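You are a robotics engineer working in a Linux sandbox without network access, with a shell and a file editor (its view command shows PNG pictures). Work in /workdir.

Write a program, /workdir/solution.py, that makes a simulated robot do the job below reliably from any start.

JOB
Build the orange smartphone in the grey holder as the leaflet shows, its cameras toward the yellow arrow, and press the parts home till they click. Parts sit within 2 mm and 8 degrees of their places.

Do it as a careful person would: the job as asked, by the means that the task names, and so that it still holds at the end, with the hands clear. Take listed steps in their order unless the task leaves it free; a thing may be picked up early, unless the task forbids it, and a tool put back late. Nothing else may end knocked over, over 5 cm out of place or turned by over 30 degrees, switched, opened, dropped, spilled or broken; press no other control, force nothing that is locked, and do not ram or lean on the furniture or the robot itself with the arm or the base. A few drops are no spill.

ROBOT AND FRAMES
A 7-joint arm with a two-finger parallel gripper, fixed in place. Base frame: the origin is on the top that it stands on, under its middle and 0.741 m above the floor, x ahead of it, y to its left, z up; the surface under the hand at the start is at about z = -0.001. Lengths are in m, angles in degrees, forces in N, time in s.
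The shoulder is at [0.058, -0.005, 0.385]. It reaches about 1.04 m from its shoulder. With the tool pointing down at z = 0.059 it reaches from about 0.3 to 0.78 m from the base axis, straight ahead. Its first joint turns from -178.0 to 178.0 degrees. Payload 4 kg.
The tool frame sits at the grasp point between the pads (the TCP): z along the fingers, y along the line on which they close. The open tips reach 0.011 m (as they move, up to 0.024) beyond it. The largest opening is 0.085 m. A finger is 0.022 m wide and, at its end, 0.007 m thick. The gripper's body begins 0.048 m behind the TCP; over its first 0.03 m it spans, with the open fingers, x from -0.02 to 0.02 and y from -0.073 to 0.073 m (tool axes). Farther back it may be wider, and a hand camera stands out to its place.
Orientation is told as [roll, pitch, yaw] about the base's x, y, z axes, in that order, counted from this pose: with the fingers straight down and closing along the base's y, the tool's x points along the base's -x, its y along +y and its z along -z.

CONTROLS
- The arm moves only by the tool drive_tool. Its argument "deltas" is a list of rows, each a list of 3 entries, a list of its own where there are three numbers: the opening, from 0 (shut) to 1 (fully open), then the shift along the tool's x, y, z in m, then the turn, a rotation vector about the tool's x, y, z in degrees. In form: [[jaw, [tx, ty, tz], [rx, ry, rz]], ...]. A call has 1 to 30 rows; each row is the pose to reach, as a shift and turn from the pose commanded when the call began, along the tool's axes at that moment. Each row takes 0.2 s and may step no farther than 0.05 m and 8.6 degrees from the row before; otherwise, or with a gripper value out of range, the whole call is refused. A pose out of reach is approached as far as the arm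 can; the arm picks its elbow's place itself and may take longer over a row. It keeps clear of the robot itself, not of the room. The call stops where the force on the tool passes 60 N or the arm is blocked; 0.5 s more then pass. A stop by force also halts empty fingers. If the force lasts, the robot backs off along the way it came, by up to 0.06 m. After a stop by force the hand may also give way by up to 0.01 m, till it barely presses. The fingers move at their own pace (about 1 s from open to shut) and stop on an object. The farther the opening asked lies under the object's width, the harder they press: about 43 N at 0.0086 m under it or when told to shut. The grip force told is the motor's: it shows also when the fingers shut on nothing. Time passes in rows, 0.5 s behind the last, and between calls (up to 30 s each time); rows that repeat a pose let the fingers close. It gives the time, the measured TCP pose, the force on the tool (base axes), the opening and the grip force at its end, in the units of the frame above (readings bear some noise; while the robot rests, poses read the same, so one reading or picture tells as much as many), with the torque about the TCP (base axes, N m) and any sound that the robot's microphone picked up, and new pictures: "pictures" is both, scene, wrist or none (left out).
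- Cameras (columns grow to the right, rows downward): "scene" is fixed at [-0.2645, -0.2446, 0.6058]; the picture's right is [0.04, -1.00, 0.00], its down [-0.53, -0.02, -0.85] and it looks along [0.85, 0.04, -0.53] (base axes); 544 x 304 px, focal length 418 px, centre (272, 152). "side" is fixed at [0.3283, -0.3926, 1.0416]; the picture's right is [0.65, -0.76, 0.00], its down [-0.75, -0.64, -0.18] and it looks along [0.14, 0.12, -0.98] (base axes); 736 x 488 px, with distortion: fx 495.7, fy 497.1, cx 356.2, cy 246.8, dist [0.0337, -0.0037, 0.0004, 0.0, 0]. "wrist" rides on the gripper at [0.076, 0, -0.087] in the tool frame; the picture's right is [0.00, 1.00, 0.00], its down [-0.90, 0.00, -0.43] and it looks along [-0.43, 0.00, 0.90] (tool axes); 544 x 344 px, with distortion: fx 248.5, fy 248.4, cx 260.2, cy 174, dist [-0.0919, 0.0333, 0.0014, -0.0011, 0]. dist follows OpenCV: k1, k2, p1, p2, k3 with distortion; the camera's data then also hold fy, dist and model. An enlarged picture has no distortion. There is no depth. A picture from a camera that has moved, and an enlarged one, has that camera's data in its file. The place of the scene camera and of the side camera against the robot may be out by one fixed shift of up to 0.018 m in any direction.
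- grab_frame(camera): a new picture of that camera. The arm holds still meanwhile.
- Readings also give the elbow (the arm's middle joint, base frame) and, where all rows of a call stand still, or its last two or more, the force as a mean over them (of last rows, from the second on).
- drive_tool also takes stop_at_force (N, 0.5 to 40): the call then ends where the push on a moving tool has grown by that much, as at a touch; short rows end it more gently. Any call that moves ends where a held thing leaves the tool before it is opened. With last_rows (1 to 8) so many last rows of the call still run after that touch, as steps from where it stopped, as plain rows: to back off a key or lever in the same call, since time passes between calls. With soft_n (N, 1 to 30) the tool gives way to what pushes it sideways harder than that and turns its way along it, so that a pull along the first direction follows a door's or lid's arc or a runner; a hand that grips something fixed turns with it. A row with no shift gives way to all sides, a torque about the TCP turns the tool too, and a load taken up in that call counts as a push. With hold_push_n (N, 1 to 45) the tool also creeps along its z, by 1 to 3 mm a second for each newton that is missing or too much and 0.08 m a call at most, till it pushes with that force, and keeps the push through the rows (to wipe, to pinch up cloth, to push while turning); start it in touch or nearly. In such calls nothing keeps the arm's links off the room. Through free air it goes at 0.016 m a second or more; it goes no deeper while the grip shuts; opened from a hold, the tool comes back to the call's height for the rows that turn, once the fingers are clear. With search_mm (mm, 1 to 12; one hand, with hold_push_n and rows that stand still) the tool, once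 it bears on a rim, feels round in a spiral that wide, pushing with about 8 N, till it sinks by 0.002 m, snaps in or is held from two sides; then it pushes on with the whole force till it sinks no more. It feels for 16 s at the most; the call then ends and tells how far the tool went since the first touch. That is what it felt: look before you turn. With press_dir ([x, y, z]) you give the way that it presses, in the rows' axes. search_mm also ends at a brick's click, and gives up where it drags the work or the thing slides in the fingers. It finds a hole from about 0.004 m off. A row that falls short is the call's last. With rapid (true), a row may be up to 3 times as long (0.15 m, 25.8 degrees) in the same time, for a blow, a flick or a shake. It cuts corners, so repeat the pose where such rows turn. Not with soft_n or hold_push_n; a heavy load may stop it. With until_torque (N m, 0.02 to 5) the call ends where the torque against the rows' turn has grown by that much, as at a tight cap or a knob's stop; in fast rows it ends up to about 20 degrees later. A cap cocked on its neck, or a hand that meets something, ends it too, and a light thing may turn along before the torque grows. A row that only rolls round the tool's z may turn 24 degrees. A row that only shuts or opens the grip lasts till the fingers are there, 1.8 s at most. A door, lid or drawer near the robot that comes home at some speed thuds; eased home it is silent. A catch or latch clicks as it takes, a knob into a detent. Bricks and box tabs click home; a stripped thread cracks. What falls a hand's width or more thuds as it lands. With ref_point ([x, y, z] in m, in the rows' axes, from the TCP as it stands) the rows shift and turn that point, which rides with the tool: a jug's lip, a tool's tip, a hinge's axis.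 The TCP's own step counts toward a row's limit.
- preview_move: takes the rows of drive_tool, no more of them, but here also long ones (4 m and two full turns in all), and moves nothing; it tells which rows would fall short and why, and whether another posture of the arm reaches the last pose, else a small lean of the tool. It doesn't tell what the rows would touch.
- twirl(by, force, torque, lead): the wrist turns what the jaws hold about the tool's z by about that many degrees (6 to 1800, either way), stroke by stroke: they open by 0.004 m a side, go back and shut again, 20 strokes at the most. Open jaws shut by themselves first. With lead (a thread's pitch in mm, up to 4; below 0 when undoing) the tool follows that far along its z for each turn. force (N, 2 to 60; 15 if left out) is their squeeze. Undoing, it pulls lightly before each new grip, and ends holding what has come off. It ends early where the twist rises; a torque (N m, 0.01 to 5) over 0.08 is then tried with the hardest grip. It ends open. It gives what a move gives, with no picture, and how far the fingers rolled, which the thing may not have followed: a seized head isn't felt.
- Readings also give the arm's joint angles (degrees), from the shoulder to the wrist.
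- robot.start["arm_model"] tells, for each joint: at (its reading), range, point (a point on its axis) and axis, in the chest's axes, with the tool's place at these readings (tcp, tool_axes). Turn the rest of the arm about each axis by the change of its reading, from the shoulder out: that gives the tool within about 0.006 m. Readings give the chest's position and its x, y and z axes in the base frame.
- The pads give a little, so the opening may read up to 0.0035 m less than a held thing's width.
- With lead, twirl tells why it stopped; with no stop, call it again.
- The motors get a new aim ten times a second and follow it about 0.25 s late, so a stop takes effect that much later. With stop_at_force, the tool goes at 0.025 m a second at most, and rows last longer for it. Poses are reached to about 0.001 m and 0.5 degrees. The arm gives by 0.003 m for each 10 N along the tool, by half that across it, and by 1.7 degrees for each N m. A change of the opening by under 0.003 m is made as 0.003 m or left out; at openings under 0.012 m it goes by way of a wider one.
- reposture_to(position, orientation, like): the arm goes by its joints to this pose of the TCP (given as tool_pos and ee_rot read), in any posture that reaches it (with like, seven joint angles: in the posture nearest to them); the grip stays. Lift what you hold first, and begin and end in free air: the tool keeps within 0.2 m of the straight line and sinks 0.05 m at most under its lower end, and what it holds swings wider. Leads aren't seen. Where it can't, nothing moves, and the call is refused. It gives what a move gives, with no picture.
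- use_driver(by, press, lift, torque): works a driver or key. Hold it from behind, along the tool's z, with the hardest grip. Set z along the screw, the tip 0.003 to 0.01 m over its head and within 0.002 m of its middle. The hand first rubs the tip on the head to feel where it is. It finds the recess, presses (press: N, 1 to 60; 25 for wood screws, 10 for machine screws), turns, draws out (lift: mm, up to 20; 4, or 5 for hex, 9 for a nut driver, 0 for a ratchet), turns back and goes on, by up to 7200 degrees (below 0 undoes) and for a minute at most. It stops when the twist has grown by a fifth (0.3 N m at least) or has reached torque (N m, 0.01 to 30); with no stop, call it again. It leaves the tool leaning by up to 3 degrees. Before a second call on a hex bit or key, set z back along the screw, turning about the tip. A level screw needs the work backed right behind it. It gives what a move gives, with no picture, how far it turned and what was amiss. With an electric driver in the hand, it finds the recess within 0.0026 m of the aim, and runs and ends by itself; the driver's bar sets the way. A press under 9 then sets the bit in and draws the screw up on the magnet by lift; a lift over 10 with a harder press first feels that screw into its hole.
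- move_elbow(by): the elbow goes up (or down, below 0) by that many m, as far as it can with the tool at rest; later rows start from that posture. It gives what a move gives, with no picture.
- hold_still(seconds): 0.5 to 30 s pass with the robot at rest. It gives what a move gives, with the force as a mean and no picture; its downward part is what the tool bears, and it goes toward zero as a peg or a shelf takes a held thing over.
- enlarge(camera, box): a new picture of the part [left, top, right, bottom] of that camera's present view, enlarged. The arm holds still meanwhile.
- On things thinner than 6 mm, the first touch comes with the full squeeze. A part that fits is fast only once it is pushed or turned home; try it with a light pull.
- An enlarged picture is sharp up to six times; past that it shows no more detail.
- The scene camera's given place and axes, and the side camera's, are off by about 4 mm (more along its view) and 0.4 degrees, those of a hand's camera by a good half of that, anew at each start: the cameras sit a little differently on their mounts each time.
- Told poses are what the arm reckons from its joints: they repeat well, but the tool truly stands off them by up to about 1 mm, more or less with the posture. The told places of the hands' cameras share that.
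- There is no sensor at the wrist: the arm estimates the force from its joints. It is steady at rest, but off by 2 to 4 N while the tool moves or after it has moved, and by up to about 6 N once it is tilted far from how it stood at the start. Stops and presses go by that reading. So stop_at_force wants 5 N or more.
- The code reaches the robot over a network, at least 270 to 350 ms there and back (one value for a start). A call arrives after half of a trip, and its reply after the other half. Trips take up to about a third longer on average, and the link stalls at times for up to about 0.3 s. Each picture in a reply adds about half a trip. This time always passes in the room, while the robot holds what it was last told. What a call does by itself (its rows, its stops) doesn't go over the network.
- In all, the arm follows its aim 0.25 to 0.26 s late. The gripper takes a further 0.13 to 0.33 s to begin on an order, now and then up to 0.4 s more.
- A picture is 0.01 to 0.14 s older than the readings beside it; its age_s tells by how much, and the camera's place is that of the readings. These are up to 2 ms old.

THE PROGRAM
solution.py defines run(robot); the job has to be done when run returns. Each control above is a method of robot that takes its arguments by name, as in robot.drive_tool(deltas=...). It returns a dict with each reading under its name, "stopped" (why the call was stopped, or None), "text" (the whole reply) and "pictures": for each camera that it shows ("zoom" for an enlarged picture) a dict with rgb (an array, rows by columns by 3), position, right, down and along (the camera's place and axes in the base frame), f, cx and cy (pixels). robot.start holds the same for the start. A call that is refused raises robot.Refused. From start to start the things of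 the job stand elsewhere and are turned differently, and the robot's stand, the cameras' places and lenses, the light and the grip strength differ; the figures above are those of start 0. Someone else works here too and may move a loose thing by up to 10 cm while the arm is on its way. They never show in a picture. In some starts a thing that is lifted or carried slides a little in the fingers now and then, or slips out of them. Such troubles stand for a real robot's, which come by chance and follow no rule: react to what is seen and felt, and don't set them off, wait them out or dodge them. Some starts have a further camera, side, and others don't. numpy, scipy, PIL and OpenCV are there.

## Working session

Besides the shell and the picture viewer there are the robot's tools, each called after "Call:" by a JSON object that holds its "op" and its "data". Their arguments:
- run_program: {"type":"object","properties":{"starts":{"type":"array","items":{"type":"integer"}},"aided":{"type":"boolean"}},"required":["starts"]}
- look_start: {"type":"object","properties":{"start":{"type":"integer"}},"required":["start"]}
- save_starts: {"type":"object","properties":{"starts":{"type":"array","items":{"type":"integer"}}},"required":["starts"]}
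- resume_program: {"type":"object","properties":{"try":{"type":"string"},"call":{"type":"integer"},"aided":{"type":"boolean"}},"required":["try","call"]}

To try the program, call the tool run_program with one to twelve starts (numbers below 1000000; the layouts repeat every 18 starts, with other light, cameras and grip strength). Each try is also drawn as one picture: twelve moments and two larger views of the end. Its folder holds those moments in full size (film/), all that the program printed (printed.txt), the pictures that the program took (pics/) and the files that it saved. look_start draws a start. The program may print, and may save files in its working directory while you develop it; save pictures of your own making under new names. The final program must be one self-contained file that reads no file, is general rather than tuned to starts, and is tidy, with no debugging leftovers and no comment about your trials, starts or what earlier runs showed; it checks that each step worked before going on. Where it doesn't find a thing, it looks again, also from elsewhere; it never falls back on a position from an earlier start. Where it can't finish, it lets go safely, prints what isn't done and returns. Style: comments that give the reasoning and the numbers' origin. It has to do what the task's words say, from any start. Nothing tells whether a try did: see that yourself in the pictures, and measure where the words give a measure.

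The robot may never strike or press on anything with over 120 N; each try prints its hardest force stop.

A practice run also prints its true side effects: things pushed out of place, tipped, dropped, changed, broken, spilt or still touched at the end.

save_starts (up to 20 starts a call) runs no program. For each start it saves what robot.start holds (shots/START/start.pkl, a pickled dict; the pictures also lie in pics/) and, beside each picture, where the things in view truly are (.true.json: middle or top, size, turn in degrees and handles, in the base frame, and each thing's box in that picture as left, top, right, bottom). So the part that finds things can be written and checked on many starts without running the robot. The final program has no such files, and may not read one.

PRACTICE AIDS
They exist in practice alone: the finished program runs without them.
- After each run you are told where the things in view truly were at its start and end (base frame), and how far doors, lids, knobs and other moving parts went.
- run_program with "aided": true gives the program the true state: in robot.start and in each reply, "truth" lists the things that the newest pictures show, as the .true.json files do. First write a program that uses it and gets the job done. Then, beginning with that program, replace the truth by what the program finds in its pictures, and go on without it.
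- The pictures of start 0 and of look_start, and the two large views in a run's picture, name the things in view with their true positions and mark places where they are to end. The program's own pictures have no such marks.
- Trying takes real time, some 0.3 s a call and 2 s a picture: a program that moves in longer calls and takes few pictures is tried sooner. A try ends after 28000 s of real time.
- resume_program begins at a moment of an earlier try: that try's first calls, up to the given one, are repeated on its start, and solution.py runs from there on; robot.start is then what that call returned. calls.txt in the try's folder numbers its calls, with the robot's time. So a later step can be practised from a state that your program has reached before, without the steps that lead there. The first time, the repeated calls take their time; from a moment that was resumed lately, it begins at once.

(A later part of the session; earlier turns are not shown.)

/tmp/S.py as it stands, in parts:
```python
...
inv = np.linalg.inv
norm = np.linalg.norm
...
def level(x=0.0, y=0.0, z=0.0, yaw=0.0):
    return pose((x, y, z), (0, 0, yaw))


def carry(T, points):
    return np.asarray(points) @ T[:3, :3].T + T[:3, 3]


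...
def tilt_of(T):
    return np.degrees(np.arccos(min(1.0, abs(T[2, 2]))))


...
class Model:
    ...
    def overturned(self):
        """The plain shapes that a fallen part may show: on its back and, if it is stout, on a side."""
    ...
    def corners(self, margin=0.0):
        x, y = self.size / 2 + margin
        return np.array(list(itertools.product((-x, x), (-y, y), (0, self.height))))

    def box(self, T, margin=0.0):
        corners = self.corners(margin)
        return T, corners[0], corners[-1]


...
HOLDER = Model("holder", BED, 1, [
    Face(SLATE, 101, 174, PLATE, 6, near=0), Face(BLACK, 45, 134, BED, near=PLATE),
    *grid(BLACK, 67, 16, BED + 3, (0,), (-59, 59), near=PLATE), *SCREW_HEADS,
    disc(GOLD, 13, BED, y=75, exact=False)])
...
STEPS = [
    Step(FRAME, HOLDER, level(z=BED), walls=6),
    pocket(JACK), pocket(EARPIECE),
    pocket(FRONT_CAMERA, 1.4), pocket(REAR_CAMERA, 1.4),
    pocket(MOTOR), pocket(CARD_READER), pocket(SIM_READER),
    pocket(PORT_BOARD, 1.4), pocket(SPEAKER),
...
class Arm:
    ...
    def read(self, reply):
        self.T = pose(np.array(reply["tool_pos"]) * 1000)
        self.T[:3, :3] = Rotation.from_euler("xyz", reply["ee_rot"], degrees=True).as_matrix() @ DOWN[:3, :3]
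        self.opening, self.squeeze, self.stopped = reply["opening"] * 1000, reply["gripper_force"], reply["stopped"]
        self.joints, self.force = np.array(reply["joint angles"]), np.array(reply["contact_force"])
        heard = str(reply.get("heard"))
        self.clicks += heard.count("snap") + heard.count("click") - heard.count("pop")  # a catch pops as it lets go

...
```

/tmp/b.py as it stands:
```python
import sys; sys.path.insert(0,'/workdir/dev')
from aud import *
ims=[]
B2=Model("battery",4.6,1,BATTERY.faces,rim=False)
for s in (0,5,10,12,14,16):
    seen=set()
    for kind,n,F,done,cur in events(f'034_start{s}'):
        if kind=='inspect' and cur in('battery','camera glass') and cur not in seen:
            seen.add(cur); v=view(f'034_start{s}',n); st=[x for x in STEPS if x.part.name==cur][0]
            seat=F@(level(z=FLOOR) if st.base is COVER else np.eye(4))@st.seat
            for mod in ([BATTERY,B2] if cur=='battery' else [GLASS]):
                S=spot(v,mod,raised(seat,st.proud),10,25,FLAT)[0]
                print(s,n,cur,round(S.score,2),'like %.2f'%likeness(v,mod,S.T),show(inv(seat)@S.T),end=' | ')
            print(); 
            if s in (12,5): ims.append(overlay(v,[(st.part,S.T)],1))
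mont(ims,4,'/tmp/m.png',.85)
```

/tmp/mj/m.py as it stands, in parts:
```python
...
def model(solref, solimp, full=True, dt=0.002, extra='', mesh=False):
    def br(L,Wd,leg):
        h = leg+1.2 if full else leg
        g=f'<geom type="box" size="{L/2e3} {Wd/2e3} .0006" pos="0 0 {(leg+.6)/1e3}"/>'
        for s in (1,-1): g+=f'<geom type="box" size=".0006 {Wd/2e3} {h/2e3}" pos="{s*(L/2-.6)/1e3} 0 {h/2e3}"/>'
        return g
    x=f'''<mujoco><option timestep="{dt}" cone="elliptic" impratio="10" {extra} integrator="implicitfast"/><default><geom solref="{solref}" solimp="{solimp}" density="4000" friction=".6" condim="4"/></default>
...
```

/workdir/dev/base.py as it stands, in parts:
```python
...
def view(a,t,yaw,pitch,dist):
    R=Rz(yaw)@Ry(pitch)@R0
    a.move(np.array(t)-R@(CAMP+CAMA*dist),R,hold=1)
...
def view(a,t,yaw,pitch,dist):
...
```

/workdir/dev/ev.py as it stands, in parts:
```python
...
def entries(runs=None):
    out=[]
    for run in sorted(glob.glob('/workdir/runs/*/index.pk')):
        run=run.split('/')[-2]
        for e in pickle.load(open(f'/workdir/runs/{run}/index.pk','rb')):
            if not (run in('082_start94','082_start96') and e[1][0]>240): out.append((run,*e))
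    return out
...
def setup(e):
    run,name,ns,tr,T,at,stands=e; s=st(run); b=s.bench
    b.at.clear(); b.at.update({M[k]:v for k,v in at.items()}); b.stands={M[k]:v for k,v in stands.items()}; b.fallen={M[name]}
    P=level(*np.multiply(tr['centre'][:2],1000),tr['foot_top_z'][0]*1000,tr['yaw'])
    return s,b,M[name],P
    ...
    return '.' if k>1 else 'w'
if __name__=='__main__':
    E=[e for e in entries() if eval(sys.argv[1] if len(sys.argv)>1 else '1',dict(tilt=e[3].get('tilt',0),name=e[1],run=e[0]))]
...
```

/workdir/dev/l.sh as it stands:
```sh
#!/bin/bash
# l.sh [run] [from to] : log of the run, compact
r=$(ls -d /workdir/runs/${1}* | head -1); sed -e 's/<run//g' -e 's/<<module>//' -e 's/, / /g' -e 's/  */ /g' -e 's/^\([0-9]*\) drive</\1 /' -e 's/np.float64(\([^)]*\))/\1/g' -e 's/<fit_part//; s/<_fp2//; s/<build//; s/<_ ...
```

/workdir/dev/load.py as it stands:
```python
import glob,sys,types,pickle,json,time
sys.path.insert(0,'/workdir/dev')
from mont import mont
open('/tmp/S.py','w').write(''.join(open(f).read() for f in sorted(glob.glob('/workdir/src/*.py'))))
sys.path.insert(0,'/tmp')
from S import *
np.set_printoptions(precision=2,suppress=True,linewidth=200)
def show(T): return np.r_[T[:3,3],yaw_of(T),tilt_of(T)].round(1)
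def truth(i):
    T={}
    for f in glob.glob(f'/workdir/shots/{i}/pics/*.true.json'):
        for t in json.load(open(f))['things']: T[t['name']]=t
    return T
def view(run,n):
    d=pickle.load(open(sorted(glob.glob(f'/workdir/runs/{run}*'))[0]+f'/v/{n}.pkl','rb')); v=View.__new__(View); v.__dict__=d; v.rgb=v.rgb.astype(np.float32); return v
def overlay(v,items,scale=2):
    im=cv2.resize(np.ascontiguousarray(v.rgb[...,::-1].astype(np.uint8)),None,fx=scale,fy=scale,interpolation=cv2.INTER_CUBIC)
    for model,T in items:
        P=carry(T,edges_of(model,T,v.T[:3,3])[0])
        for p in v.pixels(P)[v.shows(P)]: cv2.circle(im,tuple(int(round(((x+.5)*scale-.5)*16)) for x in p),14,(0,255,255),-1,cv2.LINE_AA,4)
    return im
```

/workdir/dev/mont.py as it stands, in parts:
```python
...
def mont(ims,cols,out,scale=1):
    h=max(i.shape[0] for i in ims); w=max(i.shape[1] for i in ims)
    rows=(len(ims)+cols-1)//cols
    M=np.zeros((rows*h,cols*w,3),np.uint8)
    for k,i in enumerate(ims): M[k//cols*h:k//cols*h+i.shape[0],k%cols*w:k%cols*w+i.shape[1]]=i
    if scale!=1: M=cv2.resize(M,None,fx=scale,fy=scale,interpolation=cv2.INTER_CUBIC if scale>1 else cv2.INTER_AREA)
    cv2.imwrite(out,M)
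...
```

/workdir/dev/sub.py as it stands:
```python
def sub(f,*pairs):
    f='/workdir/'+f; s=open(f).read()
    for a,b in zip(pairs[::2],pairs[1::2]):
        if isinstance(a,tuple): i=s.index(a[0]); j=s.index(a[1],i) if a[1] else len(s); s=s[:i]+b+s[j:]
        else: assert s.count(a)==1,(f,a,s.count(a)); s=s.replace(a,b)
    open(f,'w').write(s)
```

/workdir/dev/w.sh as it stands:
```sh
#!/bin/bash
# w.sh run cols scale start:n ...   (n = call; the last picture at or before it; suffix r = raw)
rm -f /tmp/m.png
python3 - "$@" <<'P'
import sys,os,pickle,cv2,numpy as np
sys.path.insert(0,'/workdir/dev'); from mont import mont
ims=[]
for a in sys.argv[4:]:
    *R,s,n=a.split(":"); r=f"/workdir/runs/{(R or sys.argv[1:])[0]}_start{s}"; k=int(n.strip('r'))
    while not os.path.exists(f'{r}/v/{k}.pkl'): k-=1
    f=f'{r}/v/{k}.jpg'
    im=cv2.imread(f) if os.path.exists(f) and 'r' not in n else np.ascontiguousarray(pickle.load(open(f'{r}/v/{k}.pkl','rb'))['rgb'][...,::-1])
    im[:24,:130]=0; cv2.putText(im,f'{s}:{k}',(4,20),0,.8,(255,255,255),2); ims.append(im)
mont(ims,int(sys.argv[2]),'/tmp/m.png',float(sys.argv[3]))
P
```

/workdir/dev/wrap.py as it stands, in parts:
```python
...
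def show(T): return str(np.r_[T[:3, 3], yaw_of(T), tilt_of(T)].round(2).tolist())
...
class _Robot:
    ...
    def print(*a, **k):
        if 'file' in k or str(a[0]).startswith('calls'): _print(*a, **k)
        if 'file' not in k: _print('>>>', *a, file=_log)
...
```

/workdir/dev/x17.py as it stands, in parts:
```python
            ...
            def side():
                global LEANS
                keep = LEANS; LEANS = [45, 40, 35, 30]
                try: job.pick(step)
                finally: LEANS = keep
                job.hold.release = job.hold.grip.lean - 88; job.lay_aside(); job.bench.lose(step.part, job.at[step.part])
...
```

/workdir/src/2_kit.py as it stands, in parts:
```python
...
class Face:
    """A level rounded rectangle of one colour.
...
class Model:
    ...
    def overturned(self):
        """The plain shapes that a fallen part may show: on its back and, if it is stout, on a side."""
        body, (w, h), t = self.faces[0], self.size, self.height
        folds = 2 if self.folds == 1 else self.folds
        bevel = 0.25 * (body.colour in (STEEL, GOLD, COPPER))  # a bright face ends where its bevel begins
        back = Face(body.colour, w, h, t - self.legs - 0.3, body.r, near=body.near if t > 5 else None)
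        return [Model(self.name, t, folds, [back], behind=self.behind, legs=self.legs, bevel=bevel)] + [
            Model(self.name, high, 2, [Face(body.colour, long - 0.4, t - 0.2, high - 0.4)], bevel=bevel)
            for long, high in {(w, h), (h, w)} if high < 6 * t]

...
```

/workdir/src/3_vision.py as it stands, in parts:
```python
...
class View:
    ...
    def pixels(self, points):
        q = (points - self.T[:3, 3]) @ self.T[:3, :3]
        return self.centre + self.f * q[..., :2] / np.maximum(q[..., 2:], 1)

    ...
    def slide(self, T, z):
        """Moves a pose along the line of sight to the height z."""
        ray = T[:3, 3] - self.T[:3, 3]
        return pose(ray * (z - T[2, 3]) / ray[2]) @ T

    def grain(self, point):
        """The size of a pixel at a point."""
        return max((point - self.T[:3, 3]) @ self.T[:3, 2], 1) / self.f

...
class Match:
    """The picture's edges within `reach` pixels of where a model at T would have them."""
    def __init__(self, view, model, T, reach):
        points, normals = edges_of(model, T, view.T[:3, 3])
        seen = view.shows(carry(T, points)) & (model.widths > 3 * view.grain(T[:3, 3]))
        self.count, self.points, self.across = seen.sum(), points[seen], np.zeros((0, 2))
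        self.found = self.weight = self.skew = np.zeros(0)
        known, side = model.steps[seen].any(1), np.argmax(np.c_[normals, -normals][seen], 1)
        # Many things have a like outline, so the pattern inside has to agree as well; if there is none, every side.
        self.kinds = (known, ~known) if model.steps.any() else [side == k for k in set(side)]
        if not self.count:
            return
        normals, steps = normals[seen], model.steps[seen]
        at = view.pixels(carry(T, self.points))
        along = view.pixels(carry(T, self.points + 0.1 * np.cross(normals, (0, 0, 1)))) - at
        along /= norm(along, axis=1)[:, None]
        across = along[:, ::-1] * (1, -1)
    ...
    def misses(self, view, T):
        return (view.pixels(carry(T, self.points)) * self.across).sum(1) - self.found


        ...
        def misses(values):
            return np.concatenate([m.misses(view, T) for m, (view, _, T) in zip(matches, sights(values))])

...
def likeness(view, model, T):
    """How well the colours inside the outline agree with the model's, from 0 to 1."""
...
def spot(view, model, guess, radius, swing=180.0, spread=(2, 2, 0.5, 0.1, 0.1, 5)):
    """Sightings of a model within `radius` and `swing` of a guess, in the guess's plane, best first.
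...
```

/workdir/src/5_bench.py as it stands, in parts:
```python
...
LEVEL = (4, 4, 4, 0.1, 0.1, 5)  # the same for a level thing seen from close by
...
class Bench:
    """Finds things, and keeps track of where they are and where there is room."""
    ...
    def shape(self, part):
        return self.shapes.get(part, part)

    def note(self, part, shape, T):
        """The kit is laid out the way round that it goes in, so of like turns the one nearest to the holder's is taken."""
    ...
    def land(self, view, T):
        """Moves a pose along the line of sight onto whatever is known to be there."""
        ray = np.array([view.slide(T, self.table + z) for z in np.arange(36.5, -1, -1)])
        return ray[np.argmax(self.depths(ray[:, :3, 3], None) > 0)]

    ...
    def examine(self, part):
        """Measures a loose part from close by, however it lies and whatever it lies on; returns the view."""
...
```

```bash
cd /workdir; cat > dev/q.sh <<'E'
#!/bin/bash
# q.sh RUN_startN from to [width]: terse log
/workdir/dev/l.sh $1 $2 $3 | sed 's/<[a-z_0-9<]*//; s/ t [0-9.]* / /; s/ \[[-0-9]* [-0-9]* [-0-9]* [-0-9 ]*\]//; s/ {box.*//; s/{stop_at_force: [0-9.]*}//' | grep -v "# fit\|# spot" | cut -c1-${4:-150}
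E
chmod +x dev/q.sh; dev/q.sh 083_start104 251 275; echo; dev/q.sh 083_start102 272 305
```

```text
252 follow 7 [379.9 -22.6 65.5] [0.1 -0.1 128.7] F [-0.6 1.3 -1.4] o 0.0 34.0 
253 look
 # RES inspect 253 camera glass [3.56 1.62 1.2 -9.13 0.0]
254 follow 7 [407.9 -61.9 64.6] [0.1 0.1 127.4] F [-0.8 -0.4 -1.2] o 0.0 33.4 
255 follow 4 [407.0 -61.8 59.0] [0.1 0.1 127.4] F [0.5 -0.9 -0.2] o 0.0 34.1 
256 touch 15  [407.5 -62.0 53.9] [0.1 0.1 127.4] F [0.1 -0.9 1.0] o 0.0 32.4 row 9y 
 # RES feel 256 z 30.36 off 0.20
257 nudge 10 [407.8 -61.5 53.8] [0.2 0.2 128.0] F [-0.5 1.0 1.5] o 0.0 32.0 row 4: the force on the tool passed its {stops so far: 1 the hardest at
 # TEST glass 251 tries 0 bear 1.5 (3.6,1.6,-9|3.9) the arm stopped in row 4: the force on the tool passed its limit at 60 N (the readings are from af
 # RES ====== camera glass call 257
 # RES plan camera glass 0 [407.24 -61.75 27.37 -142.79 0.0] (w 15 yaw -90 shift 0.0 lean 0 foot 0 turn 0 doubts 0)
258 follow 6 [407.9 -62.0 64.4] [-0.2 -0.2 127.0] F [-1.8 0.5 -0.2] o 44.8 0.1 {stops so far: 1 the hardest
259 look
 # readings 259 [(0.92 0 [407.08 -63.57 27.05 -140.45 0.31])]
 # RES examine 259 0 [407.14 -63.64 27.19 -140.47 0.0]
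 # RES plan camera glass 0 [407.14 -63.64 27.19 -140.47 0.0] (w 15 yaw -90 shift 0.0 lean 0 foot 0 turn 0 doubts 0)
261 jog 8 [406.9 -63.8 51.6] [0.1 0.1 129.7] F [-1.4 1.7 0.0] o 20.0 0.0 {stops so far: 1 the hardest at 60 N}
 # RES hold 264 [ 0.28 -0.71 -1.77] [-0.4 -0.02 0.23] o 14.8
 # RES slide 264 [-0.7 0.6 -0. ]
266 follow 7 [407.0 -54.0 64.8] [-0.1 0.6 138.5] F [-1.7 -0.3 -0.7] o 14.8 33.8 {stops so far: 1 the hardest at
267 follow 4 [407.5 -53.7 61.5] [0.2 0.2 139.0] F [-1.2 0.4 0.3] o 14.8 33.6 {stops so far: 1 the hardest at 6
 # RES hold 268 [ 0.27 -0.71 -1.77] [-0.5 0.07 0.2 ] o 14.8
270 jog 9 [407.2 -53.5 55.5] [0.2 0.2 139.0] F [-2.6 0.4 -0.9] o 14.8 33.5 {stops so far: 1 the hardest at 60 N}
271 jog 6 [407.2 -53.6 55.1] [0.2 0.2 139.0] F [-2.4 -0.3 -1.2] o 14.8 33.2 {stops so far: 1 the hardest at 60 N}
 # RES hold 272 [ 0.26 -0.69 -1.77] [-0.32 0.14 0.19] o 14.8
273 grip 1 [407.2 -53.6 55.1] [0.2 0.2 139.0] F [-2.5 -0.1 -1.4] o 18.7 0.0 {stops so far: 1 the hardest at 60 N}
275 follow 7 [374.0 -28.9 64.4] [-0.3 -0.1 138.9] F [0.8 2.0 -0.9] o 0.0 33.7 {stops so far: 1 the ha

273 follow 7 [346.2 -119.7 65.7] [-0.2 -0.1 137.1] F [0.0 0.7 0.1] o 0.0 36.2 
274 look
 # RES inspect 274 camera glass [1.29 -4.52 1.2 2.1 0.0]
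275 follow 7 [374.4 -148.2 65.8] [0.2 0.1 134.5] F [2.1 -0.1 0.0] o 0.0 35.8 
276 follow 4 [375.2 -147.3 59.8] [0.2 0.1 134.5] F [1.8 -0.9 0.7] o 0.0 36.3 
277 touch 15  [375.4 -147.5 54.8] [0.2 0.1 134.5] F [2.6 -0.2 1.9] o 0.0 39.7 row 10 
 # RES feel 277 z 31.26 off 0.10
278 nudge 11 [379.1 -150.2 53.8] [-0.2 -0.2 132.7] F [2.1 2.1 7.6] o 0.0 39.9 {heard: snap}
279 rise 5 [379.0 -150.2 64.0] [-0.2 -0.2 132.7] F [2.3 1.0 0.1] o 0.0 36.8 
 # RES nudge 279
280 follow 7 [348.3 -117.7 65.4] [0.1 0.4 132.6] F [0.8 -0.3 -1.3] o 0.0 36.5 
281 look
 # RES shift 1.0
 # RES inspect 281 camera glass [-0.04 -0.02 1.2 -1.87 0.0]
 # TEST glass 272 tries 0 bear 3.0 (1.3,-4.5,2|4.7) (-0.0,-0.0,-2|0.0)
 # RES ====== camera glass call 281
 # RES plan camera glass 0 [379.78 -150.27 28.36 -139.32 0.0] (w 15 yaw -90 shift 0.0 lean 0 foot 0 turn 0 doubts 0)
282 follow 7 [379.6 -150.2 65.8] [0.2 0.0 130.8] F [1.4 -0.4 -1.4] o 45.1 0.1 
283 look
 # readings 283 [(0.96 0 [379.58 -150.1 27.09 -139.19 0.35])]
 # RES examine 283 0 [379.56 -150.06 27.02 -139.28 0.0]
 # RES plan camera glass 0 [379.56 -150.06 27.02 -139.28 0.0] (w 15 yaw -90 shift 0.0 lean 0 foot 0 turn 0 doubts 0)
285 jog 8 [379.4 -150.1 52.4] [-0.3 -0.2 130.8] F [2.4 -1.4 -0.1] o 19.9 0.0 
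286 jog 8 [380.6 -150.6 52.5] [-0.3 -0.2 130.8] F [2.9 -0.9 -0.2] o 20.4 0.1 
287 jog 8 [379.9 -150.2 52.6] [-0.3 -0.2 130.8] F [3.6 -0.8 0.2] o 20.4 0.1 
 # RES hold 290 [ 0.21 -0.01 -1.77] [ 0.9 0.01 -0.71] o 14.9
 # RES slide 290 [-0.5 -0.1 0. ]
292 follow 6 [382.6 -147.1 65.6] [0.1 -1.3 137.5] F [1.1 -0.7 -1.7] o 14.9 34.0 
293 follow 4 [382.0 -145.9 63.3] [-0.1 -0.8 138.0] F [2.3 0.4 -1.5] o 14.9 34.5 
 # RES hold 294 [ 0.19 -0.03 -1.78] [ 0.76 0.09 -0.7 ] o 14.9
>>> the orange cover is not where it was
296 follow 8 [439.3 -109.4 66.2] [0.1 0.4 139.1] F [3.1 -1.7 -1.6] o 14.9 33.5 
297 follow 4 [439.3 -108.6 33.6] [0.1 0.0 139.1] F [4.3 -1.3 1.1] o 6.5 0.1 row 3: the held thing left the
299 follow 20 [439.2 -108.7 310.1] [-0.2 0.0 74.2] F [2.1 -0.1 1.3] o 0.0 40.4 
300 look
 # readings 302 [(0.99 0 [439.32 -106.07 6.1 -131.75 7.26]) (0.99 0 [439.29 -106.17 6.55 -131.74 7.41])]
 # RES search 302 [440.05 -103.59 -6.54 -131.75 0.0] cpu 81
 # RES plan camera glass 0 [440.05 -103.59 -6.54 -131.75 0.0] (w 15 yaw 180 shift 0.0 lean 0 foot 0 turn 0 doubts 0)
303 follow 13 [439.1 -103.5 65.9] [-0.1 0.1 48.0] F [2.3 -0.1 -2.4] o 44.9 0.1 
304 look
 # readings 304 [(0.91 0 [440.09 -105.38 9.18 -131.76 7.53]) (0.91 0 [440.1 -105.37 9.16 -131.76 7.52])]
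 # RES examine 304 0 [440.09 -105.38 9.18 -131.76 7.53]
305 follow 15 [440.9 -104.4 309.9] [0.3 0.0 74.9] F [3.4 1.6 -0.6] o 0.0 37.8 
```

```bash
cd /workdir; grep -h "SEQ" runs/083_start106/log.txt | sed 's/ *# SEQ //' | cut -c1-60 | tr '\n' ';'; echo; for s in 101 103 104 105 111; do echo "== $s"; grep -h "snap\|pop\|>>>\|TEST" runs/083_start$s/log.txt | sed -E "s/^([0-9]+) drive<([a-z_]+<[a-z_]+).* F (\[[^]]*\]).*heard': '(.*)'.*/\1 \2 \3 \4/; s/ *# TEST (\w+ [0-9]+).*/T \1/" | cut -c1-52 | uniq -c | head -19 | sed 's/^ *1 //' | tr '\n' ';'; echo; done
```

```text
9 0 ok41N0.0;9 4 ok38N0.0;9 0 135!left;9 4 254! is not where it was;9 0 367!lass is not in sight;9 4 474!lass is not in sight;9 0 589! is not where it was;
== 101
177 press<seat_part [-1.3, 2.3, 17.3] snap;218 press<seat_part [-2.4, 3.6, 15.6] snap;254 nudge<g [-0.7, -0.5, 3.6] snap;T small 248;     10 >>> the fingers missed the small shield;T small 611;>>> calls 619 real 2046 cpu 350;
== 103
208 press<seat_part [-0.5, 0.2, 32.8] snap;241 press<seat_part [0.8, 1.1, 12.5] snap;T small 263;      3 >>> the fingers missed the small shield;391 drag_out<g [1.9, -0.7, -0.5] snap;>>> the fingers missed the small shield;>>> the arm stopped in row 1: the held thing left th;      5 >>> the fingers missed the small shield;T small 726;>>> calls 765 real 2211 cpu 378;
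== 104
>>> the arm does not get to its aim; looking elsewhe;230 press<seat_part [-2.7, 1.4, 20.1] snap;T glass 251;T glass 274;T glass 301;339 nudge<g [-5.9, 3.1, 6.2] snap', 'stops so far': ;T glass 333;T glass 366;T glass 432;>>> the arm stopped in row 1: the held thing left th;>>> the fingers missed the camera glass;>>> the arm does not get to its aim; looking elsewhe;      3 >>> the fingers missed the camera glass;>>> the arm does not get to its aim; looking elsewhe;>>> the camera glass is not where it was;>>> the arm does not get to its aim; looking elsewhe;      2 >>> the fingers missed the camera glass;>>> the orange cover is not where it was;965 follow<move [-0.8, -1.0, -0.1] pop', 'stops so f;
== 105
167 press<seat_part [-1.8, -1.8, 13.5] snap;203 press<seat_part [-1.5, -2.3, 21.8] snap;242 nudge<g [0.7, -2.3, 6.2] snap', 'stops so far': ;T glass 228;>>> the orange cover is not where it was;260 follow<move [1.7, -1.1, 1.8] pop', 'stops so far;>>> the camera glass is not where it was;>>> the arm does not get to its aim; looking elsewhe;>>> the camera glass is not in sight;>>> the arm does not get to its aim; looking elsewhe;>>> the camera glass is not in sight;>>> the arm does not get to its aim; looking elsewhe;>>> the camera glass is not in sight;>>>                                                 ;>>> calls 757 real 2703 cpu 583;
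== 111
200 press<seat_part [-2.6, -1.4, 20.2] snap;T sensor 226;285 nudge<g [0.9, -1.6, 14.1] snap;T sensor 271;      6 >>> the fingers missed the fingerprint sensor;      3 >>> the fingerprint sensor is not where it was;>>>                                                 ;>>> calls 1105 real 2700 cpu 478;
```

```bash
cd /workdir; dev/q.sh 083_start106 130 150 170; grep "RES search\|RES examine\|>>>" runs/083_start106/log.txt | tail -12 | cut -c1-110; dev/w.sh 083 5 0.55 106:138 106:140 106:141 106:142 106:143 105:262 105:264 105:266 105:270 105:274
```

```text
130 jog 8 [615.5 127.7 22.1] [-0.1 -0.3 93.0] F [-1.2 0.2 -0.5] o 19.9 0.1 
131 jog 8 [615.5 128.2 22.1] [-0.1 -0.3 93.0] F [-1.4 0.0 0.5] o 19.9 0.0 
132 grip 1 [615.5 128.2 22.2] [0.4 -0.2 93.0] F [-1.7 -0.2 0.8] o 16.8 0.2 
133 grip 1 [615.5 128.2 22.3] [0.4 -0.2 93.0] F [-1.5 0.0 0.7] o 14.7 41.3 
134 pick 10 [614.8 128.1 69.8] [0.4 -0.2 92.9] F [-2.9 -1.3 0.8] o 14.7 40.7 
135 follow 5 [617.9 68.0 69.5] [0.4 -0.3 92.9] F [-1.6 0.7 0.5] o 5.7 0.0 row 5: the held thing left the tool; th 
>>> the arm stopped in row 5: the held thing left the tool; the commanded pose is now the measured one
136 follow 4 [617.7 68.0 81.8] [0.4 -0.2 92.9] F [-2.3 -0.5 0.8] o 5.7 0.0 
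 # SEQ 9 0 135!left
137 follow 11 [617.3 68.1 310.0] [0.1 -0.2 97.0] F [-1.9 -1.6 1.4] o 0.0 41.3 
138 look
147 follow 8 [579.4 5.1 309.7] [-0.3 0.3 90.7] F [-1.1 0.3 1.8] o 0.0 41.0 
148 look
   # RES examine 97 0 [614.73, 129.54, -1.74, 3.37, 0.0]
   # RES examine 111 0 [615.21, 129.02, -1.74, 2.88, 0.0]
   # RES examine 126 0 [615.39, 128.38, -1.74, 2.97, 0.0]
>>> the arm stopped in row 5: the held thing left the tool; the commanded pose is now the measured one
   # RES search 249 [384.51, 359.79, 1.76, 9.7, 0.0] cpu 192
>>> the camera glass is not where it was
>>> the camera glass is not in sight
>>> the camera glass is not in sight
   # RES search 584 [581.03, 16.82, -2.24, -39.63, 0.0] cpu 597
>>> the camera glass is not where it was
>>>                                                         ^^^^^^^^^^^^^^^^^^^^^^^^^
>>> calls 646 real 2700 cpu 670
```

View /tmp/m.png

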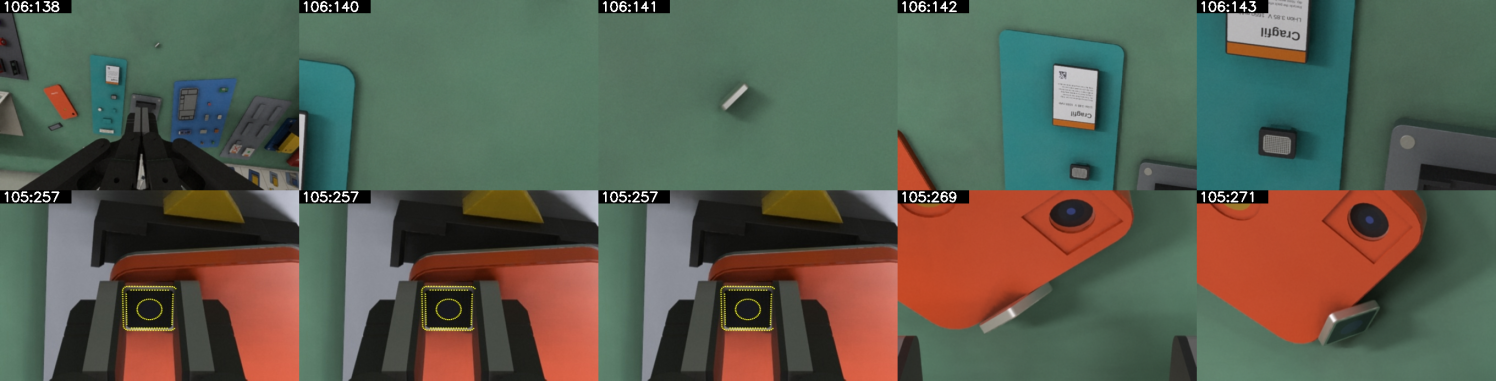

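```bash
cd /workdir/dev; cat > ev4.py <<'E'
"""ev4.py run:start:part:view:z -> side shape fits at the view's middle"""
from b import *
M={m.name:m for m in [HOLDER]+[x.part for x in STEPS]}; ims=[]
for a in sys.argv[1:]:
    r,st,name,n,z=a.split(':'); v=view(f'{r}_start{st}',int(n)); part=next(m for k,m in M.items() if name in k)
    P=v.slide(level(*carry(v.T,[*(v.shape/2-v.centre)/v.f*100,100])),float(z)); best=None
    for sh in part.overturned[1:]:
        for s in spot(v,sh,P,16,spread=LEVEL)[:1]:
            if best is None or s.score>best.score: best=s
    if best:
        m=Match(v,best.shape,best.T,2); ms=m.misses(v,best.T); P0=P; P=best.T
        print(a,'sc %.2f like %.2f'%(best.score,likeness(v,best.shape,best.T)),'g %.2f'%v.grain(P[:3,3]),show(inv(P0)@best.T),[('%d w%.1f sk%.1f m%.1f'%(k.sum(),(m.weight[k]>0).mean(),np.median(m.skew[k]),np.median(ms[k]))) for k in m.kinds if k.sum()])
    else: print(a,'none')
    c=v.pixels(carry(P,[(0,0,5)]))[0]; h=int((part.size.max()*.7+4)/v.grain(P[:3,3])); sc=max(1,round(130/h)); im=overlay(v,[(best.shape,best.T)] if best else [],sc)
    ims.append(cv2.resize(cv2.getRectSubPix(im,(2*h*sc,2*h*sc),tuple(float(x) for x in (c+.5)*sc)),(250,250)))
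mont(ims,6,'/tmp/m.png',1)
E
python3 ev4.py 083:106:glass:141:-2 083:105:glass:269:0 083:105:glass:271:0 081:80:glass:1098:30 081:80:glass:1096:30 081:76:front:275:-3;  grep -A3 "^141 " ../runs/083_start106/log.txt | cut -c1-150
```

```text
083:106:glass:141:-2 sc 0.00 like 0.91 g 0.26 [ 8.2  1.1  1.8 50.3  0. ] ['5 w0.2 sk0.4 m2.2', '27 w1.0 sk0.0 m-0.2', '5 w1.0 sk0.2 m-0.0', '27 w1.0 sk0.0 m-1.1']
083:105:glass:269:0 sc 0.00 like 0.88 g 0.14 [ -7.7  -5.8   5.  -89.6   0. ] ['5 w1.0 sk0.3 m-0.3', '27 w0.6 sk0.1 m-0.6', '5 w0.2 sk0.4 m2.2', '27 w0.8 sk0.1 m-0.0']
083:105:glass:271:0 sc 0.27 like 0.45 g 0.17 [ 6.6  3.2 -0.6 73.8  0. ] ['5 w0.8 sk0.3 m0.2', '27 w1.0 sk0.1 m0.1', '5 w1.0 sk0.2 m-0.1', '27 w0.8 sk0.2 m0.1']
081:80:glass:1098:30 sc 0.67 like 0.96 g 0.15 [-1.2 -7.   5.3 -0.4  0. ] ['5 w0.8 sk0.1 m0.1', '27 w1.0 sk0.1 m-0.5', '5 w1.0 sk0.0 m0.1', '27 w1.0 sk0.0 m-0.3']
081:80:glass:1096:30 sc 0.35 like 0.69 g 0.13 [ 3.6 -1.6 15.  -0.3  0. ] ['5 w1.0 sk0.1 m-0.3', '27 w1.0 sk0.1 m0.0', '5 w0.8 sk0.1 m-0.1', '27 w0.8 sk0.2 m-0.0']
081:76:front:275:-3 sc 0.65 like 0.93 g 0.11 [ -7.5  -1.1   8.6 -79.    0. ] ['7 w0.9 sk0.2 m0.2', '16 w0.9 sk0.0 m-0.1', '7 w1.0 sk0.2 m-0.1', '16 w0.9 sk0.1 m-0.2']
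141 look<_look2<search<g<approach<pick<x_grip {'box': [246, 47, 337, 104]}
   # readings 141 []
142 look<_look2<tiles<search<g<approach<pick {'box': [106, 80, 272, 185]}
143 look<_look2<search<g<approach<pick<x_grip {'box': [181, 132, 271, 189]}
```

View /tmp/m.png

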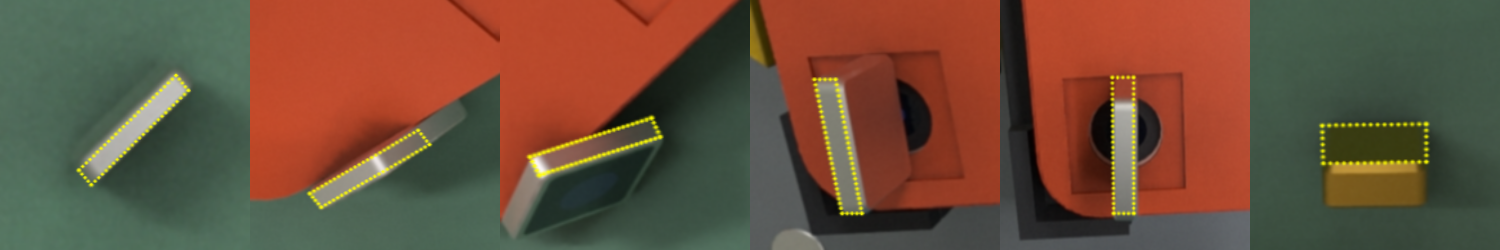

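```bash
cd /workdir; python3 - <<'E'
exec(open('dev/sub.py').read())
sub('src/2_kit.py',"Face(body.colour, long - 0.4, t - 0.2, high - 0.4)","Face(body.colour, long + 0.5 - 1.2 * min(body.r, 3), t - 0.2, high - 0.4)")
sub('src/3_vision.py',"""        # Many things have a like outline""","""        side[(side == 3) & (model.size[1] < 6)] = 0  # the ends of a thin thing are too short to be judged one by one
        # Many things have a like outline""")
E
cd dev; python3 ev4.py 083:106:glass:141:-2 083:105:glass:269:0 083:105:glass:271:0 081:80:glass:1098:30 081:80:glass:1096:30 081:76:front:275:-3 082:91:motor:223:-3| cut -c1-80; cd ..; for s in 108 109 110 112; do python3 dev/s.py 083_start$s | sed 's/ SURVEY.*//; s/TOSS //; s/ !T.*//' | grep -v "^ *[0-9]* frame" | cut -c1-210 | grep -E "start|!|tilt|DRAG"; done
```

```text
083:106:glass:141:-2 sc 0.71 like 0.97 g 0.26 [ 7.5  0.8 -1.6 51.5  0. ] ['10 w1
083:105:glass:269:0 sc 0.40 like 0.88 g 0.14 [ -7.5  -6.4   4.5 -89.6   0. ] ['1
083:105:glass:271:0 sc 0.39 like 0.51 g 0.17 [ 6.7  3.6 -0.8 73.9  0. ] ['10 w0.
081:80:glass:1098:30 sc 0.82 like 0.98 g 0.15 [-2.  -6.6  4.5 -0.5  0. ] ['10 w0
081:80:glass:1096:30 sc 0.62 like 0.93 g 0.15 [-1.5 -1.4  1.5 -2.1  0. ] ['10 w1
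081:76:front:275:-3 sc 0.67 like 0.93 g 0.11 [ -7.8  -1.1   9.2 -79.    0. ] ['1
082:91:motor:223:-3 sc 0.45 like 0.62 g 0.29 [ 1.1  0.   1.2 52.7  0. ] ['14 w1.
083_start108
293 fron: (y-90 L45 aside'tip45') !arm stopped in row 4: held thing left tool; comman
083_start109
239 front cam: (y90) !front camera is not where it was
383 rear came: (y90) !rear camera is not where it was
412 rear came: (y-90) !rear camera is not where it was
446 rear came: (y90) tilt90@448 (y-90 s-6 aside'tip55') tilt86@455 (y-90 s-6 aside'tip55')
602 head: (y180 L45 aside'tip45') tilt6@608 (y180 L45 aside'tip45')
628 headphone: S@650 (y180 s-8 d3) tilt90@652 (y0 s-8 aside'tip55' d4) tilt88@656 (y0 s-8 aside'tip55' d4)
745 earpiece: (y180 s3 L65 aside'tip-57') back@750 (y180 s3 L65 aside'tip-57') !                                                        ^^^^^^^^^^ !calls 758 real 2711 cpu 511
083_start110
364 earpiece: S@368 (y-90 s10) z1.6 DRAG S@379 (y-90) [-.1 .3 1] z-1.6
482 front cam: (y180) tilt90@484 (y180 s-6 aside'tip55') tilt90@488 (y180 s-6 aside'tip55')
551 rear came: S@556 back@558 z-0.5 DRAG S@567 (y-90 s12) back@569 z-0.8 DRAG !                                                        ^^^^^^^^^^ !calls 590 real 2702 cpu 615
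083_start112
291 front cam: S@299 (y180) !arm stopped in row 8: held thing left tool; comman
309 front cam: S@403 (y90 d1) tilt90@405 (y-90 s-6 aside'tip55' d3) tilt84@409 (y-90 s-6 aside'tip55' d3)
585 memory ca: S@593 z-0.3 DRAG S@604 (y-90 L25 aside'tip25') tilt8@608 (y90 s3 L-16 aside'tip-22')
```

```bash
cd /workdir; python3 dev/s.py 083_start109 | sed 's/TOSS //; s/ !T.*//' | cut -c1-130 | sed -n 3,16p; python3 dev/s.py 083_start110 | sed 's/TOSS //; s/ !T.*//' | cut -c1-150 | sed -n 3,12p; grep -B7 ">>> the .* is not where" runs/083_start109/log.txt | grep "^[0-9]* look" | cut -d' ' -f1 | tr '\n' ' '; dev/w.sh 083 6 0.48 $(grep -B7 ">>> the .* is not where" runs/083_start109/log.txt | grep "^[0-9]* look" | cut -d' ' -f1 | sed 's/^/109:/')
```

```text
111 frame: S@116 tilt8@118 (y90 s-62 aside'tip-1') tilt7@122 z-3.7 DRAG S@131 tilt8@133 (y90 s62 aside'tip-0') tilt8@137
149 frame: (y90) [-.5 -.1 0] z-1.7
189 fron: (y180 L45 aside'tip45')
207 front cam: S@211 (y180 d3) back@213 (y180 aside'tip0' d3)
224 front cam: (y180 L65 aside'tip-57') back@226 (y90 L65 aside'tip-57')
239 front cam: (y90) !front camera is not where it was
245 front cam: S@250 (y180 s-3) back@252 (y180 s-6 aside'tip0')
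263 front cam: (y180 s3 L65 aside'tip-57') back@268 (y180 L65 aside'tip-57')
281 front cam: (y90) ~0.8 [.2 .1 0] z0.0 snap@38 ~0.7
333 rear: (y180 s3 L45 aside'tip45')
350 rear came: S@354 (y90 s-3 d2) back@356 (y90 aside'tip0' d3)
368 rear came: (y90 L65 aside'tip-57') back@370 (y90 L65 aside'tip-57')
383 rear came: (y90) !rear camera is not where it was
389 rear came: S@395 (y90) back@397 (y180 L65 aside'tip-57') back@400 (y180 L65 aside'tip-57')
146 head: (y-90 s6)
163 headphone: S@292 (y-90) back@294 (y-90 aside'tip0')
306 headphone: (y-90 s3 L65 aside'tip-57') back@308 (y-90 L65 aside'tip-57')
322 headphone: (y-90) [.2 .2 0] z-1.6
351 earp: (y-90 s3)
364 earpiece: S@368 (y-90 s10) z1.6 DRAG S@379 (y-90) [-.1 .3 1] z-1.6
423 fron: (y-90 s3)
438 front cam: S@448 (y180) back@450 (y180 aside'tip0')
461 front cam: (y180 L65 aside'tip-57') back@466 (y180 L65 aside'tip-57')
482 front cam: (y180) tilt90@484 (y180 s-6 aside'tip55') tilt90@488 (y180 s-6 aside'tip55')
241 243 385 387 414 416 
```

View /tmp/m.png

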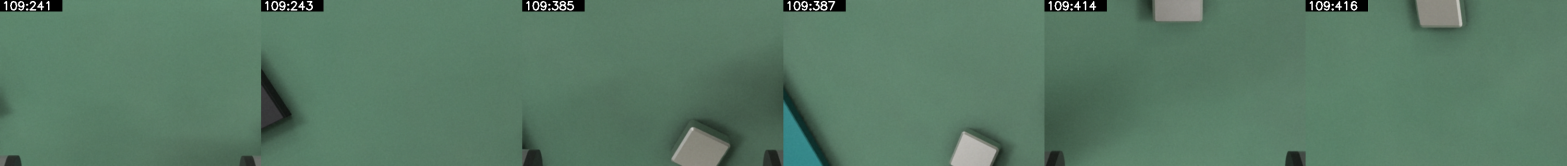

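```bash
cd /workdir/dev; cat > moved.py <<'E'
"""moved.py RUN_startN name...: when the truth of things changed"""
import sys,glob,pickle,numpy as np
fs=sorted(glob.glob(f'/workdir/runs/{sys.argv[1]}/v/*.pkl'),key=lambda f:int(f.split('/')[-1][:-4])); last={}
for f in fs:
    d=pickle.load(open(f,'rb'))
    for k,t in d['truth'].items():
        if any(n in k for n in sys.argv[2:]):
            c=np.array(t['centre'])*1000
            if k in last and np.linalg.norm(c-last[k])>2.5: print(d['n'],k,c,t['yaw'],t.get('tilt',0))
            if k not in last or np.linalg.norm(c-last[k])>2.5: last[k]=c
E
python3 moved.py 083_start110 speaker rear earpiece; cd ..; grep "drag_out" runs/083_start110/log.txt | grep -v travel | sed 's/<[a-z_0-9<]*//' | cut -c1-160;  dev/w.sh 083 4 0.6 110:370 110:377 110:558 110:569
```

```text
366 phone earpiece [637. 146.   6.] -104.0 0
377 phone earpiece [645. 145.   6.] -104.0 0
393 phone earpiece [614. 243.  32.] 169.0 1
395 phone earpiece [614. 243.  24.] 169.0 1
553 rear camera [655. 226.   7.] 111.0 180
565 rear camera [663. 217.   7.] 111.0 180
576 phone loudspeaker [720. 167.   7.] -20.0 0
576 rear camera [668. 223.   0.] 79.0 90
373 drive 15 {'stop_at_force': 6.0} t 987.7 [644.9, 143.5, 31.3] [-0.1, -0.3, -15.2] F [-0.4, 0.3, 0.4] o 0.0 32.5  row 9: the force on the tool changed by 
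374 drive 6 {'stop_at_force': 12} t 989.8 [653.6, 142.2, 31.4] [-0.1, -0.2, -15.2] F [-1.7, -0.2, 4.9] o 0.0 32.9   
375 drive 6  t 991.8 [654.3, 141.1, 49.3] [-0.1, -0.3, -15.2] F [-0.2, 1.7, -1.5] o 0.0 34.0   
561 drive 15 {'stop_at_force': 6.0} t 1515.6 [662.4, 225.6, 33.0] [0.2, 0.1, -179.9] F [-1.3, 0.6, 1.4] o 0.0 32.8  row 10: the force on the tool changed b 
562 drive 6 {'stop_at_force': 12} t 1518.0 [673.5, 215.5, 32.8] [0.0, 0.2, -179.9] F [-1.1, 0.3, 1.1] o 0.0 32.8   
563 drive 6  t 1520.1 [673.1, 215.4, 51.1] [0.2, 0.1, -179.9] F [-0.6, -0.9, -2.5] o 0.0 35.1   
572 drive 15 {'stop_at_force': 6.0} t 1557.2 [676.0, 206.3, 21.7] [0.1, 0.2, -29.9] F [0.5, -1.6, 0.9] o 0.0 35.1  row 10: the force on the tool changed b 
573 drive 9 {'stop_at_force': 12} t 1560.0 [692.9, 224.2, 21.9] [0.0, 0.2, -30.0] F [-1.4, -3.1, 4.7] o 0.0 34.5   
574 drive 6  t 1562.1 [693.0, 224.7, 40.1] [0.1, 0.3, -29.9] F [0.6, 0.4, -0.6] o 0.0 34.1   
```

View /tmp/m.png

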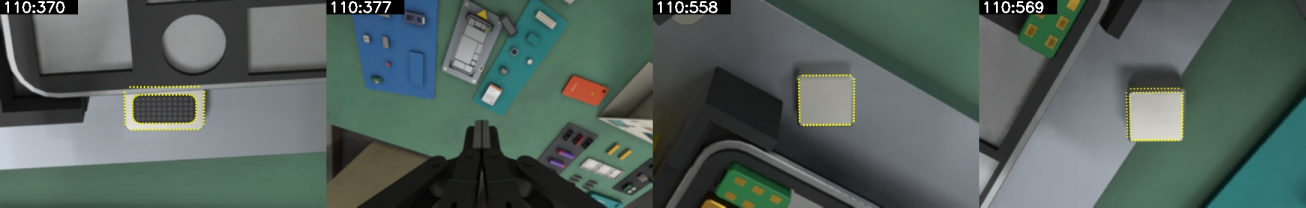

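```bash
cd /workdir/dev; cat > ev5.py <<'E'
from ev import *
def one(e):
    run,name,ns,tr=e[:4]; out=[]
    for n in ns[1:]:
        s,b,part,P=setup(e); v=view(run,n); rng=np.random.default_rng(n)
        if v.T[2,3]>300: continue
        b.note(part,part,b.land(v,level(*rng.uniform(-2,2,2))@P@level(yaw=rng.uniform(0,360)))); b.mirages=[]
        s.arm.T=v.tool; s.arm.look=lambda *a: v; s.arm.move=lambda *a: None
        R=[]; rd=Bench.readings
        def readings(*a):
            if not R: R.append(rd(b,*a))
            return R[0]
        b.readings=readings
        try: b.examine(part)
        except Trouble: out.append(f'{n}:none'); continue
        T,sh=b.at[part],b.shape(part); c=carry(T,sh.corners()); 
        out.append('%d: k%d t%d fit%+.0f z%+.0f xy%.0f'%(n,([part]+part.overturned).index(sh),tilt_of(T),R[0][0].T[2,3]-P[2,3],c[:,2].min()-P[2,3],norm(c.mean(0)[:2]-P[:2,3])))
    return '%s %s %d z%.0f '%(run[9:],name[:9],tr.get('tilt',0),P[2,3]-b.table)+' | '.join(out) if out else ''
if __name__=='__main__':
    E=[e for e in entries() if eval(sys.argv[1],dict(tilt=e[3].get('tilt',0),name=e[1],run=e[0]))]
    with mp.Pool(2) as p: print('\n'.join(x for x in p.map(one,E,chunksize=4) if x))
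E
time python3 ev5.py 'tilt>50'
```

```text
100 rear came 180 z-0 245: k1 t0 fit+4 z-0 xy0 | 247: k1 t0 fit+1 z-0 xy0
100 sim reade 180 z4 327: k1 t0 fit+0 z-0 xy1 | 333: k1 t0 fit+0 z-0 xy1
89 headphone 180 z-0 157: k1 t0 fit-3 z-0 xy2 | 160: k1 t0 fit-1 z-0 xy2
89 earpiece 180 z4 189: k1 t0 fit+3 z-0 xy1 | 191: k1 t0 fit-6 z-0 xy1
90 headphone 180 z-0 128: k1 t0 fit-5 z-0 xy1 | 130: k1 t0 fit+0 z-0 xy1
90 earpiece 180 z4 150: k1 t0 fit+2 z-0 xy1 | 156: k1 t0 fit-6 z-0 xy0
90 rear came 180 z-0 187: k1 t0 fit+7 z-0 xy1 | 189: k1 t0 fit-7 z-0 xy1
90 sim reade 180 z-0 252: k1 t0 fit+3 z-0 xy1 | 254: k1 t0 fit-8 z-0 xy1
91 headphone 180 z-0 131: k1 t0 fit-5 z-0 xy1 | 133: k1 t0 fit+6 z-0 xy1
91 earpiece 180 z26 153: k1 t0 fit+2 z+1 xy1 | 158: k1 t0 fit-2 z+1 xy1
91 front cam 180 z28 181: k1 t0 fit+4 z-0 xy1 | 183: k1 t0 fit-3 z-0 xy1
91 rear came 180 z-0 202: k1 t0 fit+2 z-0 xy1 | 204: k1 t0 fit-9 z-0 xy0
92 headphone 90 z4 119: k0 t90 fit+11 z-0 xy1 | 121: k0 t90 fit+4 z-0 xy1
92 front cam 180 z10 164: k1 t0 fit-1 z+1 xy1 | 167: k1 t0 fit+0 z+1 xy0
92 rear came 180 z28 186: k1 t0 fit+1 z-1 xy1 | 188: k1 t0 fit-2 z-0 xy1
92 vibration 180 z-0 209: k1 t0 fit+10 z-0 xy1 | 211: k1 t0 fit+10 z-0 xy0
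92 sim reade 180 z4 251: k1 t0 fit+2 z-0 xy0 | 256: k1 t0 fit-6 z-0 xy1
92 loudspeak 180 z4 306: k1 t0 fit+7 z-0 xy0 | 309: k1 t0 fit-6 z-0 xy1
92 large shi 139 z10 358: k1 t0 fit+14 z+1 xy6 | 360:none
93 earpiece 180 z10 223: k1 t0 fit-4 z+1 xy1 | 225: k1 t0 fit-8 z+1 xy1
93 vibration 180 z10 295: k1 t0 fit-1 z+1 xy1 | 298: k1 t0 fit-1 z+1 xy1
93 memory ca 180 z10 320: k1 t0 fit-0 z+1 xy1 | 325: k1 t0 fit+2 z+1 xy1
94 headphone 174 z27 184: k1 t0 fit+1 z-1 xy1 | 186: k1 t0 fit+1 z-1 xy1
95 earpiece 180 z4 163: k1 t0 fit-1 z-0 xy0 | 168: k1 t0 fit+2 z-0 xy1
97 earpiece 180 z-0 171: k1 t0 fit-6 z-0 xy1 | 173: k1 t0 fit-8 z-0 xy1
97 front cam 180 z10 192: k1 t0 fit+2 z+1 xy1 | 195:none
97 vibration 180 z10 242: k1 t0 fit+8 z+1 xy1 | 244: k1 t0 fit+2 z+1 xy0
97 sim reade 174 z26 299: k1 t0 fit-13 z+2 xy0 | 301: k1 t0 fit-12 z+2 xy0
98 small shi 157 z-0 392: k1 t0 fit+6 z+4 xy0 | 394: k1 t0 fit+8 z+4 xy1
99 earpiece 155 z-0 172: k1 t0 fit+3 z+4 xy1 | 174:none
99 rear came 90 z-0 224: k0 t90 fit+10 z-0 xy1 | 227: k0 t90 fit+6 z-0 xy0
99 vibration 180 z26 245: k1 t0 fit+1 z-0 xy1 | 247: k1 t0 fit+9 z-0 xy18
99 memory ca 180 z-0 269: k1 t0 fit+6 z-0 xy1 | 272: k1 t0 fit+4 z-0 xy1
99 sim reade 180 z11 292: k1 t0 fit+3 z-0 xy1 | 295: k1 t0 fit-5 z-0 xy0
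99 charging  169 z-2 313: k1 t0 fit-4 z+2 xy1 | 318: k1 t0 fit-3 z+2 xy0
real	3m25.231s
user	6m5.496s
sys	0m0.468s
```

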